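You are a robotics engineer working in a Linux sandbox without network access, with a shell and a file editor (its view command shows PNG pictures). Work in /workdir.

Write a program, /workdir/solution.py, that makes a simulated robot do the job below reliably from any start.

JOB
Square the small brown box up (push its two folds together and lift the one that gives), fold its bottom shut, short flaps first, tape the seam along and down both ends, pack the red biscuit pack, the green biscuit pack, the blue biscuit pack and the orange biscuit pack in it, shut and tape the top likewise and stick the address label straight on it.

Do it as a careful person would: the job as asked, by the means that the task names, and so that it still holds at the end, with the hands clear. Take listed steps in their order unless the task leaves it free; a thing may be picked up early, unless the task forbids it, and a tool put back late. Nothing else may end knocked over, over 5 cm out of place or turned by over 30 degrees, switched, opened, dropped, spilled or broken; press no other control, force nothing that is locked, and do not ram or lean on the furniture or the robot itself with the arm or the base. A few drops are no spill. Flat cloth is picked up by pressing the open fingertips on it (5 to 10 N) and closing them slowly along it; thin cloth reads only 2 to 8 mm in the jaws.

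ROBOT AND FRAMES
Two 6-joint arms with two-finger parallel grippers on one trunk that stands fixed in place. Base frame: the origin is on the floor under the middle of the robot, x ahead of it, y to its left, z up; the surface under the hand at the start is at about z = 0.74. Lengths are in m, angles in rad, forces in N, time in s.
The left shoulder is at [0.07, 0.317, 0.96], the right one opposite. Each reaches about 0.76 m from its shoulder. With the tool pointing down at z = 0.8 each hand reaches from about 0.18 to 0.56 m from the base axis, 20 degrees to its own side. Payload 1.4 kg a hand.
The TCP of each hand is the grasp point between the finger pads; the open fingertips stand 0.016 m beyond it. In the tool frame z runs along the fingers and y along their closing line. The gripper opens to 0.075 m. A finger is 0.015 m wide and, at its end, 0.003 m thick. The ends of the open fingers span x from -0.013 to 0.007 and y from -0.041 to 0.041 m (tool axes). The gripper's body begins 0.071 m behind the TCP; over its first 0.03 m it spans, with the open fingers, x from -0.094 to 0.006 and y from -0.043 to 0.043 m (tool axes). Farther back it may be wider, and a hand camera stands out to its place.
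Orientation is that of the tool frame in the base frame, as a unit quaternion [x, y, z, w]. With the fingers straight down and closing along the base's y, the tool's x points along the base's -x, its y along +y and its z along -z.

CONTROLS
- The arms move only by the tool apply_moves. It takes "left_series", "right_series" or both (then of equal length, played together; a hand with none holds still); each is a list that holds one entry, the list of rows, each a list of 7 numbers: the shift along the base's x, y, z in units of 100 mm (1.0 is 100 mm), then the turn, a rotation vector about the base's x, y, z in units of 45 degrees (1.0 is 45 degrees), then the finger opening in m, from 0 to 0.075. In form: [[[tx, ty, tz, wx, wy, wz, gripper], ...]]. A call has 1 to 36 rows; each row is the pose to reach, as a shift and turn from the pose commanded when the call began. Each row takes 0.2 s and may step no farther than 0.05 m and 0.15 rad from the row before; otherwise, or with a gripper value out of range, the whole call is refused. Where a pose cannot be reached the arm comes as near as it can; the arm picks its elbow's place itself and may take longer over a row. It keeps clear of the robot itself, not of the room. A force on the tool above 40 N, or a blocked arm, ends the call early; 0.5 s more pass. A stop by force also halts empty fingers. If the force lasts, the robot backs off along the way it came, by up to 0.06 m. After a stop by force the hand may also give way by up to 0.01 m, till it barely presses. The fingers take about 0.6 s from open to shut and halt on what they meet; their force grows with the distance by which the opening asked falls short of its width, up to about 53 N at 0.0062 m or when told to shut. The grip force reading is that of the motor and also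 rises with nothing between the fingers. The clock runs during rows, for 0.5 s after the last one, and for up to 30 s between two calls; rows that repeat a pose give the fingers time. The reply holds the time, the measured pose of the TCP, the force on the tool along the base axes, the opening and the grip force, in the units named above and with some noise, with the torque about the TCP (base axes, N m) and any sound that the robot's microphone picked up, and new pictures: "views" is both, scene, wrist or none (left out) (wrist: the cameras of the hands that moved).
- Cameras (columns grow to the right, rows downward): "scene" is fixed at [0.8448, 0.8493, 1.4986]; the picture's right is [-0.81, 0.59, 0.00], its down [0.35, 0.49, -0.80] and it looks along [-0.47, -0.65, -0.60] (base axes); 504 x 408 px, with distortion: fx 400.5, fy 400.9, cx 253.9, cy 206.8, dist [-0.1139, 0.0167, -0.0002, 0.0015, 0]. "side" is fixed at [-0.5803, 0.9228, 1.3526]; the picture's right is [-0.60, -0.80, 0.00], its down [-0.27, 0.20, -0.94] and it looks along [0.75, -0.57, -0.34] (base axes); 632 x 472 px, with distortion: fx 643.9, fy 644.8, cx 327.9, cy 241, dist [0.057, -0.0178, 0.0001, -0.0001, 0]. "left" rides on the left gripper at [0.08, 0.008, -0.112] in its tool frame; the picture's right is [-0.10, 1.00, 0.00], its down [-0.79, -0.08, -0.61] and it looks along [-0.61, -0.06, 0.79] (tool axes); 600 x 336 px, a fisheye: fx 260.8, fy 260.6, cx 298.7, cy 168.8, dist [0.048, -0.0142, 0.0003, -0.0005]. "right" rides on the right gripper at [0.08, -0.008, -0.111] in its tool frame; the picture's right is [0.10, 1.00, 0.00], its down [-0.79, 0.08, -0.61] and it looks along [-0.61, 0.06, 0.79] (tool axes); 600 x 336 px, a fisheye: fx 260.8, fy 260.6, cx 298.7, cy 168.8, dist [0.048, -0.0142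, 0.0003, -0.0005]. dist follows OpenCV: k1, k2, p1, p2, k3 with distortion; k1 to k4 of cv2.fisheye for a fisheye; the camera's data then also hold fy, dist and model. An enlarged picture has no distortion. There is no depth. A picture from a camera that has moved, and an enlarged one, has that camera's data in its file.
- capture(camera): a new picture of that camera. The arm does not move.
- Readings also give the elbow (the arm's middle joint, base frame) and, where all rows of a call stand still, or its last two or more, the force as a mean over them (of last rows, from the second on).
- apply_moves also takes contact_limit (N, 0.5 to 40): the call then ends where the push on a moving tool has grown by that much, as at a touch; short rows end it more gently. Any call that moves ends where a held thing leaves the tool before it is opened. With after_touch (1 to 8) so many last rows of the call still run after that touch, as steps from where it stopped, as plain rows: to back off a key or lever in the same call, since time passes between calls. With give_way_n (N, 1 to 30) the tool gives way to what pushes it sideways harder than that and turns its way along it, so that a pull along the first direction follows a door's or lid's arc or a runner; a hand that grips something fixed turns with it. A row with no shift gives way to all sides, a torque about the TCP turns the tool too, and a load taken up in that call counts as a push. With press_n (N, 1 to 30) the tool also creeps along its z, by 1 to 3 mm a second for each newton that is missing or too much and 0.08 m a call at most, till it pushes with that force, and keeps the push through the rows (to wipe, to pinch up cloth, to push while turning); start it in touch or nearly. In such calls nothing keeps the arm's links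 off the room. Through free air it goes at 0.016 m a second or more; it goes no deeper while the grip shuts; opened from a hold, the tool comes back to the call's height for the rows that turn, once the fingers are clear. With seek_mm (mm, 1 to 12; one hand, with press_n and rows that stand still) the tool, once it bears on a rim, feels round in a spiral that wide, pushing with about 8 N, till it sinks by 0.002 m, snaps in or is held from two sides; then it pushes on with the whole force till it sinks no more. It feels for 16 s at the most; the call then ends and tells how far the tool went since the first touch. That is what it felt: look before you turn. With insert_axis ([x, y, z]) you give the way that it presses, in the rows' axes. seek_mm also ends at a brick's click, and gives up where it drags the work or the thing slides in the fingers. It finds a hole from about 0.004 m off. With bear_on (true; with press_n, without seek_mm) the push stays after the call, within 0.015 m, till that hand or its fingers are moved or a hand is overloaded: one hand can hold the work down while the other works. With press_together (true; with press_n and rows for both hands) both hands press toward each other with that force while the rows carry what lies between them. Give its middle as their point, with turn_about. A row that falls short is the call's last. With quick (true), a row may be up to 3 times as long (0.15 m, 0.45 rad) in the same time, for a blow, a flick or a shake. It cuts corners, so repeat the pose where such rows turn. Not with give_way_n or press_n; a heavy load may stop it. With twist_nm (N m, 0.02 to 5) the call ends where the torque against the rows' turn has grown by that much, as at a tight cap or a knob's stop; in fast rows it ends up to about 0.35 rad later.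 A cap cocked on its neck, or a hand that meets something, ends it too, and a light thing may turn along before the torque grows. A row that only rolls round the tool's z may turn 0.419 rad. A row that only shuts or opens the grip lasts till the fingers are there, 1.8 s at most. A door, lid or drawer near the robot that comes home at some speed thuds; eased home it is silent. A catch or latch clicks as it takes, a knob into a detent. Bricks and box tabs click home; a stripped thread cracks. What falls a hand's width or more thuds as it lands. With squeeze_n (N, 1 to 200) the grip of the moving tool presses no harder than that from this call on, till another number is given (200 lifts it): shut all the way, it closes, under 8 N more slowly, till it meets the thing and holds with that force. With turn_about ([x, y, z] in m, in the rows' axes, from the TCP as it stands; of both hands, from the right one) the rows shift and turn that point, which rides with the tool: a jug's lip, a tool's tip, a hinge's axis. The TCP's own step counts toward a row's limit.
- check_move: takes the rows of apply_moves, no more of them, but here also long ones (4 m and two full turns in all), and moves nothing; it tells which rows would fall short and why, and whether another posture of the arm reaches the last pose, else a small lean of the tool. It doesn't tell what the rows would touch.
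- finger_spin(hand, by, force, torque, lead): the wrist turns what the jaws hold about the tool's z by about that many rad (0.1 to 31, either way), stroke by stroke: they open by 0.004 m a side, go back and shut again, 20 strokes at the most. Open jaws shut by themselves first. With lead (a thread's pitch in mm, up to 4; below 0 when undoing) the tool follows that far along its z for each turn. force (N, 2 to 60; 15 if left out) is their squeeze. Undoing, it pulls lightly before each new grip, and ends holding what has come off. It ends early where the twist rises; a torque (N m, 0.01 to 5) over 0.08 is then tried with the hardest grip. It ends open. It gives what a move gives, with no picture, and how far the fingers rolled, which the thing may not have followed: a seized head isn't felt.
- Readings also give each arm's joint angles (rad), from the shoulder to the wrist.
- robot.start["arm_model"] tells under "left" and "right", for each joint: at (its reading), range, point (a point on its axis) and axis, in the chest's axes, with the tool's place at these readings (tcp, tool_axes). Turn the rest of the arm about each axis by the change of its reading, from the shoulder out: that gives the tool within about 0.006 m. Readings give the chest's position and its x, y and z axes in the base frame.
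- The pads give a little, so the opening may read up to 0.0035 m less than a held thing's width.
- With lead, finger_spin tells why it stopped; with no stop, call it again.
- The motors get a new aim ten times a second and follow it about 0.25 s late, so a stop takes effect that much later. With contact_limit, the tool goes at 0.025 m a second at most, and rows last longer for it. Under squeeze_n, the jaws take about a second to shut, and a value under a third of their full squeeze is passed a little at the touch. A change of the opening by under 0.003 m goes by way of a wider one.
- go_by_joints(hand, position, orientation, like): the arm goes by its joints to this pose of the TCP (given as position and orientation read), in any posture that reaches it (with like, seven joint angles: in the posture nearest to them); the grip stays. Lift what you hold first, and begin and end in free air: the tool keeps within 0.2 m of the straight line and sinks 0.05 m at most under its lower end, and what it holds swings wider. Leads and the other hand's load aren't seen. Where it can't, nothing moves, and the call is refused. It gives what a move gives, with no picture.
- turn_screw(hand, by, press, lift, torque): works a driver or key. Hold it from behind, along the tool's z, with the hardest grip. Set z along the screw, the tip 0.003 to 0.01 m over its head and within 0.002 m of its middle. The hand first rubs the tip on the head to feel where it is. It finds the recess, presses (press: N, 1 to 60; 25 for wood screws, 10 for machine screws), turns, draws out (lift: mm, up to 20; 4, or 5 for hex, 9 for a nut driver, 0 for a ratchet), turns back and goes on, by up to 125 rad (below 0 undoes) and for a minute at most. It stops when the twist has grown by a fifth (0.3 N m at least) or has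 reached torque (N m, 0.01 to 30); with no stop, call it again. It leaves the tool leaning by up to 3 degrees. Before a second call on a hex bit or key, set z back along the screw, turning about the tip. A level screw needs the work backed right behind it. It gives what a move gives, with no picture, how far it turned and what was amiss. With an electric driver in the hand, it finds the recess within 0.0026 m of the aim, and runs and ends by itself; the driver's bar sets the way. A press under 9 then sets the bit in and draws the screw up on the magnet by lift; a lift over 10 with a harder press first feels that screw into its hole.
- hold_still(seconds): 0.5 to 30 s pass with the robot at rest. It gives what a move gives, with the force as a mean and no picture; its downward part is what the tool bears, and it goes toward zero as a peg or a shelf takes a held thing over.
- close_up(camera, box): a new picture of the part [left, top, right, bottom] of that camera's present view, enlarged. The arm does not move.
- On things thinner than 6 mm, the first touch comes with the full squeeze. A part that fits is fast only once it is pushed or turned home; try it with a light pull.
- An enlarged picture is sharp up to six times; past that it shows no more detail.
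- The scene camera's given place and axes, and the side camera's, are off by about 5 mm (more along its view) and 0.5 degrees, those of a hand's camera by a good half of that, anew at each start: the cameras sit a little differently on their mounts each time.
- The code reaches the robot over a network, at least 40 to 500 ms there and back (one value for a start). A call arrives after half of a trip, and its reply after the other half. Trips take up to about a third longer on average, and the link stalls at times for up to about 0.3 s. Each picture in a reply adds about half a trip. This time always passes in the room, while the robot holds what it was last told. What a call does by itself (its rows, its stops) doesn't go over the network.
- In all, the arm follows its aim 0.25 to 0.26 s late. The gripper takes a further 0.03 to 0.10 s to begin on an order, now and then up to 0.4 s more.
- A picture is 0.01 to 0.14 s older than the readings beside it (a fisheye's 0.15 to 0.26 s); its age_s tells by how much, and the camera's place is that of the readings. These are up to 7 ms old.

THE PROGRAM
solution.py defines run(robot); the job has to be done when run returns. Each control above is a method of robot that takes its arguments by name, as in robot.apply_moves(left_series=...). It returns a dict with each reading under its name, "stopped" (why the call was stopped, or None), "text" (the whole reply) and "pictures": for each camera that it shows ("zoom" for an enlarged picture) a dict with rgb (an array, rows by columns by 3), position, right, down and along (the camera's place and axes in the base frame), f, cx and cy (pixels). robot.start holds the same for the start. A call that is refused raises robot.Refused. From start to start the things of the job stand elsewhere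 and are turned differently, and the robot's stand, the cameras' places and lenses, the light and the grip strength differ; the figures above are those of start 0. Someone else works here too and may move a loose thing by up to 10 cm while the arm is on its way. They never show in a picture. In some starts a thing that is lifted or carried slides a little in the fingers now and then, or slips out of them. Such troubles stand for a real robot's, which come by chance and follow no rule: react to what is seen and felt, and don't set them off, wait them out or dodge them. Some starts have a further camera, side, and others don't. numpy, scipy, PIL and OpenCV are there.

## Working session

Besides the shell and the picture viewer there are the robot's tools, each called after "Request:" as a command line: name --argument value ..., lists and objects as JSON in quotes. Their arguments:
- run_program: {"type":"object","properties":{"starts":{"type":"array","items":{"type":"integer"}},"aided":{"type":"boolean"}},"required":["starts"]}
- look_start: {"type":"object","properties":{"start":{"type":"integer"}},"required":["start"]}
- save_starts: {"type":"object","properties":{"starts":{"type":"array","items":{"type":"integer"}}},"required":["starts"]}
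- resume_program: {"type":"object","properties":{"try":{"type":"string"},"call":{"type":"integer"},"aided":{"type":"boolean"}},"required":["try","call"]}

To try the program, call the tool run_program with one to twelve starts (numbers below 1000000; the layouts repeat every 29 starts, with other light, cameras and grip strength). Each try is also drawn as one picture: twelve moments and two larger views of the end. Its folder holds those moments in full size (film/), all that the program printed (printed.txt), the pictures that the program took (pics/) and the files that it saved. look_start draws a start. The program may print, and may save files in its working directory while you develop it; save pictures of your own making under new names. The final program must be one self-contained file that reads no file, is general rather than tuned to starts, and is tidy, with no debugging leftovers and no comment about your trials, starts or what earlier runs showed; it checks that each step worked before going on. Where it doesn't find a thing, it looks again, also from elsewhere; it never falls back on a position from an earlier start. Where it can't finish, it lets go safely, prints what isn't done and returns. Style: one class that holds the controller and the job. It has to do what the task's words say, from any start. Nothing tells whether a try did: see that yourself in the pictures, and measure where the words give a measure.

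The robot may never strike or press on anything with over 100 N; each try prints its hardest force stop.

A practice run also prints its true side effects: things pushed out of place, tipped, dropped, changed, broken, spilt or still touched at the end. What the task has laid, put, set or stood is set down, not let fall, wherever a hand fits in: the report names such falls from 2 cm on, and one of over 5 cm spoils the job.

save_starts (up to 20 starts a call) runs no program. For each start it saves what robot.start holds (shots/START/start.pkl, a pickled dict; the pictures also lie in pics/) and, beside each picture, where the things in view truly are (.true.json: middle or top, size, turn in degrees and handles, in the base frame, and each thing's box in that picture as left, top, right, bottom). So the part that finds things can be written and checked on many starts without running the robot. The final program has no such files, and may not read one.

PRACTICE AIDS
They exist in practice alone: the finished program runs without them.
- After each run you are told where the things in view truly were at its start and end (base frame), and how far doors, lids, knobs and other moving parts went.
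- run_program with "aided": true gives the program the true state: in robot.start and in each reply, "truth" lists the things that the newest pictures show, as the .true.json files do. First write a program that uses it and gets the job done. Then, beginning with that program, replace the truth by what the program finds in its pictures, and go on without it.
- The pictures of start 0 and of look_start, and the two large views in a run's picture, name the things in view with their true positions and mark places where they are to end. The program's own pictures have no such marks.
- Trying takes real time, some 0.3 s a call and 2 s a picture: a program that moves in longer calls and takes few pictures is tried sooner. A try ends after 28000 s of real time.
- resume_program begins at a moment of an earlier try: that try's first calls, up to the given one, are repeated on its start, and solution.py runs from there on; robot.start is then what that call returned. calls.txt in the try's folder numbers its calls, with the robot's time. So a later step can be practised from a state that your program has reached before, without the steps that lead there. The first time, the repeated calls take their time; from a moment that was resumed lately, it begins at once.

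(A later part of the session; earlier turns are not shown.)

```bash
cd /workdir && ls && cat build.sh && cat src/10_base.py
```

```text
__pycache__
body.py
build.sh
cal0.pkl
cal0.py
dev.py
hand.py
jfit.py
job.py
kin.py
lay.py
lib.py
mock.py
mont.py
old
packer.py
packopt.py
pics
reach.py
reach2.py
runs
shots
solution.py
src
start0
stroke045.py
tr.py
v.sh
vis.py
#!/bin/bash
cd /workdir; cat src/*.py > packer.py; python3 -m pyflakes packer.py 2>/dev/null; python3 -c "import packer"
"""Square up the small brown box, tape its bottom, pack it, tape its top and label it.

Lengths are in m and forces in N. Angles are in degrees, joint angles in rad.
A hand's way is a list of (position, axes, opening, force); a None or a missing entry keeps its value.
"""
from types import SimpleNamespace

import cv2
import numpy as np
from scipy.ndimage import gaussian_filter1d
from scipy.spatial.transform import Rotation

EX, EY, UP = np.eye(3)
FLAT = np.array([1.0, 1.0, 0.0])
ZERO = np.zeros(3)
DEG = np.pi / 180


def rot(vector):
    return cv2.Rodrigues(np.asarray(vector, float) * DEG)[0]


def rx(angle):
    return rot(angle * EX)


def ry(angle):
    return rot(angle * EY)


def rz(angle):
    return rot(angle * UP)


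def turn_of(axes):
    return Rotation.from_matrix(axes).as_rotvec() / DEG


def sin(angle):
    return np.sin(angle * DEG)


def cos(angle):
    return np.cos(angle * DEG)


def norm(vector):
    return np.linalg.norm(vector, axis=-1)


def unit(vector):
    return vector / (norm(vector)[..., None] + 1e-12)


def heading(vector):
    return np.arctan2(vector[1], vector[0]) / DEG


def wrap(angle, period=360):
    return (angle + period / 2) % period - period / 2


def aim(yaw=0.0, tilt=0.0):
    """Tool axes with the fingers down, tilted towards the heading yaw."""
    return rz(yaw) @ ry(180 - tilt)


def by_tip(axes, tip, y=0.0, z=0.016):
    """The tool pose that puts its point (0, y, z) at tip."""
    return tip - y * axes[:, 1] - z * axes[:, 2], axes


class Packer:
    """The controller and the job. A step that cannot be done raises RuntimeError."""

    # The arms: joint ranges, stiffness (N m / rad) and the lag that friction causes.
    LOW = np.array([-2.583, -1.536, 0.33, -1.536, 0.035, -2.059])
    HIGH = np.array([3.019, 2.059, 3.054, 1.536, 3.107, 2.059])
    STIFFNESS = np.array([80.0, 80.0, 80.0, 10.0, 10.0, 10.0])
    LAG = np.array([0.35, 1.12, 1.15, 1.35, 1.0, 1.05]) * DEG

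    TABLE = 0.74
    CARD = 0.0035

    def __init__(self, robot):
        self.robot = robot
        self.reply = robot.start
        self.random = np.random.default_rng(0)
        self.lenses = dict(robot.start["pictures"])
        self.fixed = [name for name in ("scene", "side") if name in self.lenses]
        self.left, self.right = self.arms = [
            SimpleNamespace(name=name, side=side, load=None, lever=ZERO, trend=np.zeros(6))
            for name, side in (("left", 1), ("right", -1))]
        self.known, self.spread = {}, {}
        for arm in self.arms:
            self.assume(arm.name + " joints", [0, 0, 0, 2.7, 0, 0], [1.5, 1.5, 1.5, 2.0, 2.5, 3.5])
            self.assume(arm.name, np.zeros(6), [0.002] * 3 + [0.25] * 3)
            self.adopt(arm)
            arm.aim = (*self.pose(arm), 0.075, ZERO)
        for name in self.fixed:
            self.assume(name, np.zeros(6), [0.004] * 3 + [0.4] * 3)

    def assume(self, name, mean, spread):
        self.known[name] = np.array(mean, float)
        self.spread[name] = np.array(spread, float)

    # ------------------------------------------------------------------ arm model

    def forward(self, arm, q):
        """TCP, tool axes, and the places of shoulder, elbow and both wrist joints."""
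        q = q / DEG
        swing = rz(-arm.side * q[0])
        shoulder = np.array([0.06, 0.3 * arm.side, 0.96]) + 0.02 * swing[:, 0]
        elbow = shoulder + swing @ ry(q[1]) @ [0, 0, 0.264]
        wrist = elbow + swing @ ry(q[1] + q[2]) @ [-0.06, 0, 0.245]
        pitch = swing @ ry(q[1] + q[2] + q[3] - 90)
        knuckle = wrist + 0.0739 * pitch[:, 0]
        axes = pitch @ rz(arm.side * (q[4] - 90)) @ rx(-arm.side * q[5]) @ ry(90)
        return knuckle + axes @ [0.044, 0, 0.1664], axes, (shoulder, elbow, wrist, knuckle)

    def inverse(self, arm, p, axes):
        """Joint angles for a tool pose, and how far (rad) they stay inside their ranges."""
        w = p - axes @ [0.044, 0, 0.1664] - [0.06, 0.3 * arm.side, 0.96]
        local = rz(-heading(w)) @ axes
        yaw = np.arcsin(np.clip(local[1, 2], -1, 1))
        pitch = np.arctan2(-local[2, 2], local[0, 2])
        rest = (ry(pitch / DEG) @ rz(yaw / DEG)).T @ local
        out, high = norm(w[:2]) - 0.02 - 0.0739 * np.cos(pitch), w[2] + 0.0739 * np.sin(pitch)
        upper, lower, span = 0.264, 0.25224, np.hypot(out, high)
        bend = np.arccos(np.clip((span ** 2 - upper ** 2 - lower ** 2) / (2 * upper * lower), -1, 1))
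        lift = np.arctan2(out, high) - np.arctan2(lower * np.sin(bend), upper + lower * np.cos(bend))
        bend += 0.24017
        q = np.array([-arm.side * heading(w) * DEG, lift, bend, pitch + np.pi / 2 - lift - bend,
                      np.pi / 2 + arm.side * yaw, -arm.side * np.arctan2(rest[1, 0], -rest[2, 0])])
        return q, min((q - self.LOW).min(), (self.HIGH - q).min())

    def torques(self, arm, q, force, lever):
        """Joint torques that push with force at the point lever (tool axes)."""
        p, axes, (shoulder, elbow, wrist, knuckle) = self.forward(arm, q)
        across = rz(-arm.side * q[0] / DEG)[:, 1]
        spin = np.array([-arm.side * UP, across, across, across,
                         arm.side * np.cross(unit(knuckle - wrist), across), -arm.side * axes[:, 2]])
        pivots = np.array([[0.06, 0.3 * arm.side, 0.96], shoulder, elbow, wrist, knuckle, knuckle])
        return (spin * np.cross(p + axes @ lever - pivots, force)).sum(1)

    def joints(self, arm):
        return np.delete(self.reply[arm.name + "_joint angles"], 2)

    def offsets(self, arm, known=None):
        return (known or self.known)[arm.name + " joints"] * DEG

    def pose(self, arm):
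        """Where the tool is, by the readings and the joint offsets that the cameras found."""
        return self.forward(arm, self.joints(arm) + self.offsets(arm))[:2]

    def reading(self, arm):
        return (np.array(self.reply[arm.name + "_position"]),
                Rotation.from_quat(self.reply[arm.name + "_orientation"]).as_matrix())

    def width(self, arm):
        return self.reply[arm.name + "_width"]

    def body(self, arm, q, width):
        """The arm and its hand as balls (x, y, z, radius)."""
        p, axes, (shoulder, elbow, wrist, knuckle) = self.forward(arm, q)
        hand = [np.linspace((-0.044, 0, -0.115, 0.032), (-0.044, 0, -0.166, 0.034), 4),
                np.linspace((0, 0, -0.118, 0.007), (0.07, 0, -0.118, 0.007), 7)]
        hand += [np.linspace((-0.008, y, -0.084, 0.014), (-0.081, y, -0.084, 0.014), 6)
                 for y in (-0.03, -0.01, 0.01, 0.03)]
        hand += [np.linspace((0.003, s * (width / 2 + 0.002), 0.013, 0.003),
                             (x, s * (width / 2 + 0.011), -0.055, 0.011), 12)
                 for s in (-1, 1) for x in (-0.003, -0.02, -0.037, -0.055, -0.085)]
        hand = np.vstack(hand + [(0.087, 0, -0.118, 0.018)])
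        hand[:, :3] = p + hand[:, :3] @ axes.T
        across = rz(-arm.side * q[0] / DEG)[:, 1]
        crook = elbow + 0.05 * np.cross(unit(wrist - elbow), across)
        motor = knuckle + 0.06 * np.cross(unit(knuckle - wrist), across)
        links = [np.linspace((*a, 0.043), (*b, 0.038), n) for a, b, n in
                 ((shoulder, elbow, 12), (crook, wrist, 12), (wrist, knuckle, 3), (knuckle, motor, 3))]
        return np.vstack([hand] + links)

    # ------------------------------------------------------------------ moving

    def call(self, control, **arguments):
        reply = getattr(self.robot, control)(**arguments)
        if "left_position" in reply:
            self.reply = reply
        return reply

    def adopt(self, arm):
        """After a stop the robot's command is the measured pose."""
        arm.sent = self.reading(arm)
        arm.course = self.joints(arm)
        arm.trend = np.zeros(6)

    def sync(self, arm, p, axes):
        """Go by joints, after which the robot's command is known."""
        q = self.inverse(arm, p, axes)[0] - self.offsets(arm)
        sent = self.forward(arm, q)[:2]
        self.call("go_by_joints", hand=arm.name, position=sent[0].tolist(),
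                  orientation=Rotation.from_matrix(sent[1]).as_quat().tolist())
        arm.sent, arm.course, arm.trend = sent, q, np.zeros(6)
        arm.aim = (p, axes, arm.aim[2], ZERO)

    @staticmethod
    def blend(a, b, share):
        return (a[0] + share * (b[0] - a[0]), rot(share * turn_of(b[1] @ a[1].T)) @ a[1],
                *(u + share * (v - u) for u, v in zip(a[2:], b[2:])))

    def refine(self, legs, step, turn):
        """Cut the legs (one list of the hands' waypoints for each moment) into short rows."""
        rows = []
        for before, after in zip(legs, legs[1:]):
            need = max(max(norm(b[0] - a[0]) / step, norm(turn_of(b[1] @ a[1].T)) / turn,
                           *(norm(v - u) / 3 for u, v in zip(a[3:], b[3:]))) for a, b in zip(before, after))
            count = max(1, int(np.ceil(need - 1e-6)))
            rows += [[self.blend(a, b, (i + 1) / count) for a, b in zip(before, after)] for i in range(count)]
        return rows

    def command(self, arm, p, axes, grip, force):
        """The pose to command so that the soft joints reach p and axes and push with force."""
        q = self.inverse(arm, p, axes)[0]
        torque = self.torques(arm, q, force, arm.lever)
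        if arm.load:
            torque += self.torques(arm, q, arm.load[0] * UP, arm.load[1])
        q = q - self.offsets(arm)
        arm.trend = np.clip(arm.trend + (q - arm.course) / (0.15 * DEG), -1, 1)
        arm.course = q
        q = np.clip(q + self.LAG * arm.trend + torque / self.STIFFNESS, self.LOW + 0.01, self.HIGH - 0.01)
        return (*self.forward(arm, q)[:2], grip)

    def move(self, left=None, right=None, step=0.025, turn=4.6, hold=0, **options):
        """Play the hands' ways together. False if the robot stopped or fell short."""
        arms, ways = zip(*[(arm, way if isinstance(way, list) else [way])
                           for arm, way in zip(self.arms, (left, right)) if way is not None])
        legs = [[arm.aim for arm in arms]]
        for i in range(max(map(len, ways))):
            legs.append([tuple(old if new is None else new
                               for old, new in zip(last, (*way[min(i, len(way) - 1)], None, None, None)))
                         for last, way in zip(legs[-1], ways)])
        path = self.refine(legs, step, turn)
        rows = [[self.command(arm, *point) for arm, point in zip(arms, row)] for row in path + path[-1:] * hold]
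        rows = self.refine([[(*arm.sent, arm.aim[2]) for arm in arms]] + rows, 0.048, 8.3)
        for arm, point in zip(arms, legs[-1]):
            arm.aim = point
        while rows:
            series = np.array([[[*(p - arm.sent[0]) * 10, *turn_of(axes @ arm.sent[1].T) / 45, np.clip(grip, 0, 0.075)]
                                for arm, (p, axes, grip) in zip(arms, row)] for row in rows[:36]])
            count = int(np.argmax(np.append(norm(series[..., 3:6]).max(1) > 3.6, True)))
            reply = self.call("apply_moves", **options,
                              **{arm.name + "_series": [series[:count, i].tolist()] for i, arm in enumerate(arms)})
            for arm, point in zip(arms, rows[count - 1]):
                arm.sent = point[:2]
            rows = rows[count:]
            if reply["stopped"] or "out of reach" in reply["text"]:
                for arm in self.arms if reply["stopped"] else arms:
                    self.adopt(arm)
                    arm.aim = (*self.pose(arm), arm.aim[2], ZERO)
                return False
        return True

    def go(self, arm, *way, **options):
        """Move one hand along its waypoints."""
        return self.move(**{arm.name: list(way)}, **options)

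    def both(self, ways, **options):
        """Move both hands; ways(arm) gives each one's waypoints."""
        return self.move(*map(ways, self.arms), **options)

    def swing(self, arm, p, axes, grip=None, **options):
        """Move one hand in a straight line in joint space."""
        a, b = self.inverse(arm, *arm.aim[:2])[0], self.inverse(arm, p, axes)[0]
        way = [(*self.forward(arm, q)[:2], grip, ZERO) for q in np.linspace(a, b, 7)[1:]]
        return self.go(arm, *way, **{"turn": 7.5, "step": 0.04, **options})

    def easy(self, arm, p, axes):
        """The pose, leaned outward as far as the wrist's range needs."""
        across = rz(-arm.side * self.inverse(arm, p, axes)[0][0] / DEG)[:, 1]
        for lean in np.arange(0, 45, 1.5):
            leaned = rot(-lean * across) @ axes
            if self.inverse(arm, p, leaned)[1] > 0.05:
                return p, leaned
        return p, axes
```

```bash
cd /workdir && cat src/20_vision.py && cat dev.py && cat solution.py
```

```text
    # ------------------------------------------------------------------ cameras

    def picture(self, name, point=None, radius=0.15):
        """A picture of that camera, or an enlarged one of what lies within radius of point."""
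        if point is None:
            shot = self.call("capture", camera=name)["pictures"][name]
        else:
            lens = self.lenses[name]
            middle = self.project(lens, self.frame_of(lens), point)
            half = lens["f"] * radius / norm(point - lens["position"]) * np.array([1.2, 1.0])
            size = np.array(lens["rgb"].shape[1::-1])
            low = np.clip(middle - half, 0, size - 40)
            box = np.r_[low, np.clip(middle + half, low + 40, size)]
            shot = self.call("close_up", camera=name, box=box.astype(int).tolist())["pictures"]["zoom"]
        shot = dict(shot, name=name, joints={arm.name: self.joints(arm) for arm in self.arms},
                    widths={arm.name: self.width(arm) for arm in self.arms})
        for arm in self.arms:
            if arm.name == name:
                p, axes = self.forward(arm, self.joints(arm))[:2]
                place, frame = self.frame_of(shot)
                shot["mount"] = axes.T @ (place - p), axes.T @ frame
        return shot

    @staticmethod
    def frame_of(shot):
        return np.array(shot["position"]), np.column_stack([shot["right"], shot["down"], shot["along"]])

    def camera(self, shot, known=None):
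        """Where the camera truly stood, by what is known of its errors."""
        known, name = known or self.known, shot["name"]
        error = known[name]
        if name in self.fixed:
            place, frame = self.frame_of(shot)
            return place + error[:3], rot(error[3:]) @ frame
        p, axes = self.tool(shot, known)
        return p + axes @ (shot["mount"][0] + error[:3]), axes @ rot(error[3:]) @ shot["mount"][1]

    def tool(self, shot, known=None):
        """The pose of the tool that took a hand's picture."""
        known, arm = known or self.known, getattr(self, shot["name"])
        p, axes = self.forward(arm, shot["joints"][arm.name] + self.offsets(arm, known))[:2]
        play = known.get(arm.name + " play", np.zeros(6))
        return p + play[:3], rot(play[3:]) @ axes

    @staticmethod
    def project(shot, camera, points):
        x, y, z = np.moveaxis((points - camera[0]) @ camera[1], -1, 0)
        k = shot.get("dist")
        if shot.get("model") == "fisheye":
            r = np.hypot(x, y) + 1e-12
            t = np.minimum(np.arctan2(r, z), 1.7)
            scale = t * (1 + k[0] * t ** 2 + k[1] * t ** 4 + k[2] * t ** 6 + k[3] * t ** 8) / r
            x, y = x * scale, y * scale
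        else:
            x, y = x / np.maximum(z, 0.01), y / np.maximum(z, 0.01)
            if shot.get("model") == "radial":
                r2 = np.minimum(x * x + y * y, 1.5)
                scale = 1 + k[0] * r2 + k[1] * r2 ** 2 + k[4] * r2 ** 3
                x, y = (x * scale + 2 * k[2] * x * y + k[3] * (r2 + 2 * x * x),
                        y * scale + 2 * k[3] * x * y + k[2] * (r2 + 2 * y * y))
        return np.stack([shot["f"] * x + shot["cx"], shot.get("fy", shot["f"]) * y + shot["cy"]], -1)

"""development wrapper: log, truth, saved pictures"""
import sys,os,pickle,builtins,json,time
sys.path.insert(0,'/workdir')
import numpy as np,cv2
from packer import *
np.set_printoptions(precision=3,suppress=True,linewidth=200)
def log(*a):
    with open('log.txt','a') as f:builtins.print(*a,file=f)
def pack_shot(sh):
    d={k:v for k,v in sh.items() if k not in('rgb','work')};d['png']=cv2.imencode('.png',sh['rgb'])[1];return d
def unpack_shot(d):
    d=dict(d);d['rgb']=cv2.imdecode(d.pop('png'),1);return d
def records(f):
    with open(f,'rb') as f:
        while True:
            try:yield pickle.load(f)
            except EOFError:return
class Dev(Packer):
    n=0
    def __init__(s,robot):
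        s.T={t['name']:t for t in robot.start.get('truth') or []};super().__init__(robot)
    def call(s,control,**k):
        r=super().call(control,**k);s.n+=1
        if r.get('truth'):s.T.update({t['name']:dict(t,n=s.n) for t in r['truth']})
        extra=[l for l in r['text'].split('\n') if l and not l.startswith(('time','left_','right_','chest','left joints','right joints','stops so far'))]
        if extra and control not in('capture','close_up'):log(f'  [{s.n}] TEXT',extra)
        return r
    def picture(s,*a,**k):
        sh=super().picture(*a,**k);sh['n']=s.n
        with open('shots.pkl','ab') as f:pickle.dump((pack_shot(sh),s.T),f)
        return sh
import sys
sys.path.insert(0,'/workdir')
from dev import *
def run(robot):
    s=Dev(robot);rng=np.random.default_rng(int(robot.start['pictures']['scene']['f']*100))
    park={'left':(np.array([.09,.58,.99]),aim(86,12)),'right':(np.array([.27,-.47,.99]),aim(-30,12))}
    for a in s.arms:s.sync(a,*park[a.name])
    s.picture('scene')
    for c in s.fixed:
        for P,r in(([.45,.05,.75],.27),([.47,.47,.77],.22),([.47,-.35,.79],.22)):s.picture(c,np.array(P),r)
    for a in s.arms:
        sh=s.picture(a.name);Q=[]
        def safe(q):
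            B=s.body(a,q,.075);return (B[:,2]-B[:,3]).min()>.845 and (B[:,0]+B[:,3]).max()<.64 and (np.maximum(B[:-30,0]-.15,B[:-30,2]-.89)-B[:-30,3]).min()>0 and (a.side*B[:,1]).min()>-.2
        while len(Q)<20:
            p=rng.uniform([.22,-.08,.87],[.52,.45,1.1])*[1,a.side,1];R=aim(rng.uniform(-180,180),rng.uniform(0,60))@rz(rng.uniform(-180,180))
            q,m=s.inverse(a,p,R)
            if m<.12 or not safe(q):continue
            cam=(p+R@sh['mount'][0],R@sh['mount'][1]);T=np.array([.46,.06,.75]) if len(Q)%4 else np.array([.47,.4*a.side,.79]);u=s.project(sh,cam,T)
            if 160<u[0]<440 and 50<u[1]<160 and norm(cam[0]-T)<.45:Q.append(q)
        while Q:
            q0=s.inverse(a,*a.aim[:2])[0];Q.sort(key=lambda q:abs(q-q0).max())
            i=next((i for i,q in enumerate(Q) if all(safe(x) for x in np.linspace(q0,q,8))),None)
            if i is None:break
            s.swing(a,*s.forward(a,Q.pop(i))[:2],hold=2);s.picture(a.name);p,R=s.pose(a);log(a.name,(p-a.aim[0])*1000,turn_of(R@a.aim[1].T))
        s.sync(a,*park[a.name])
```

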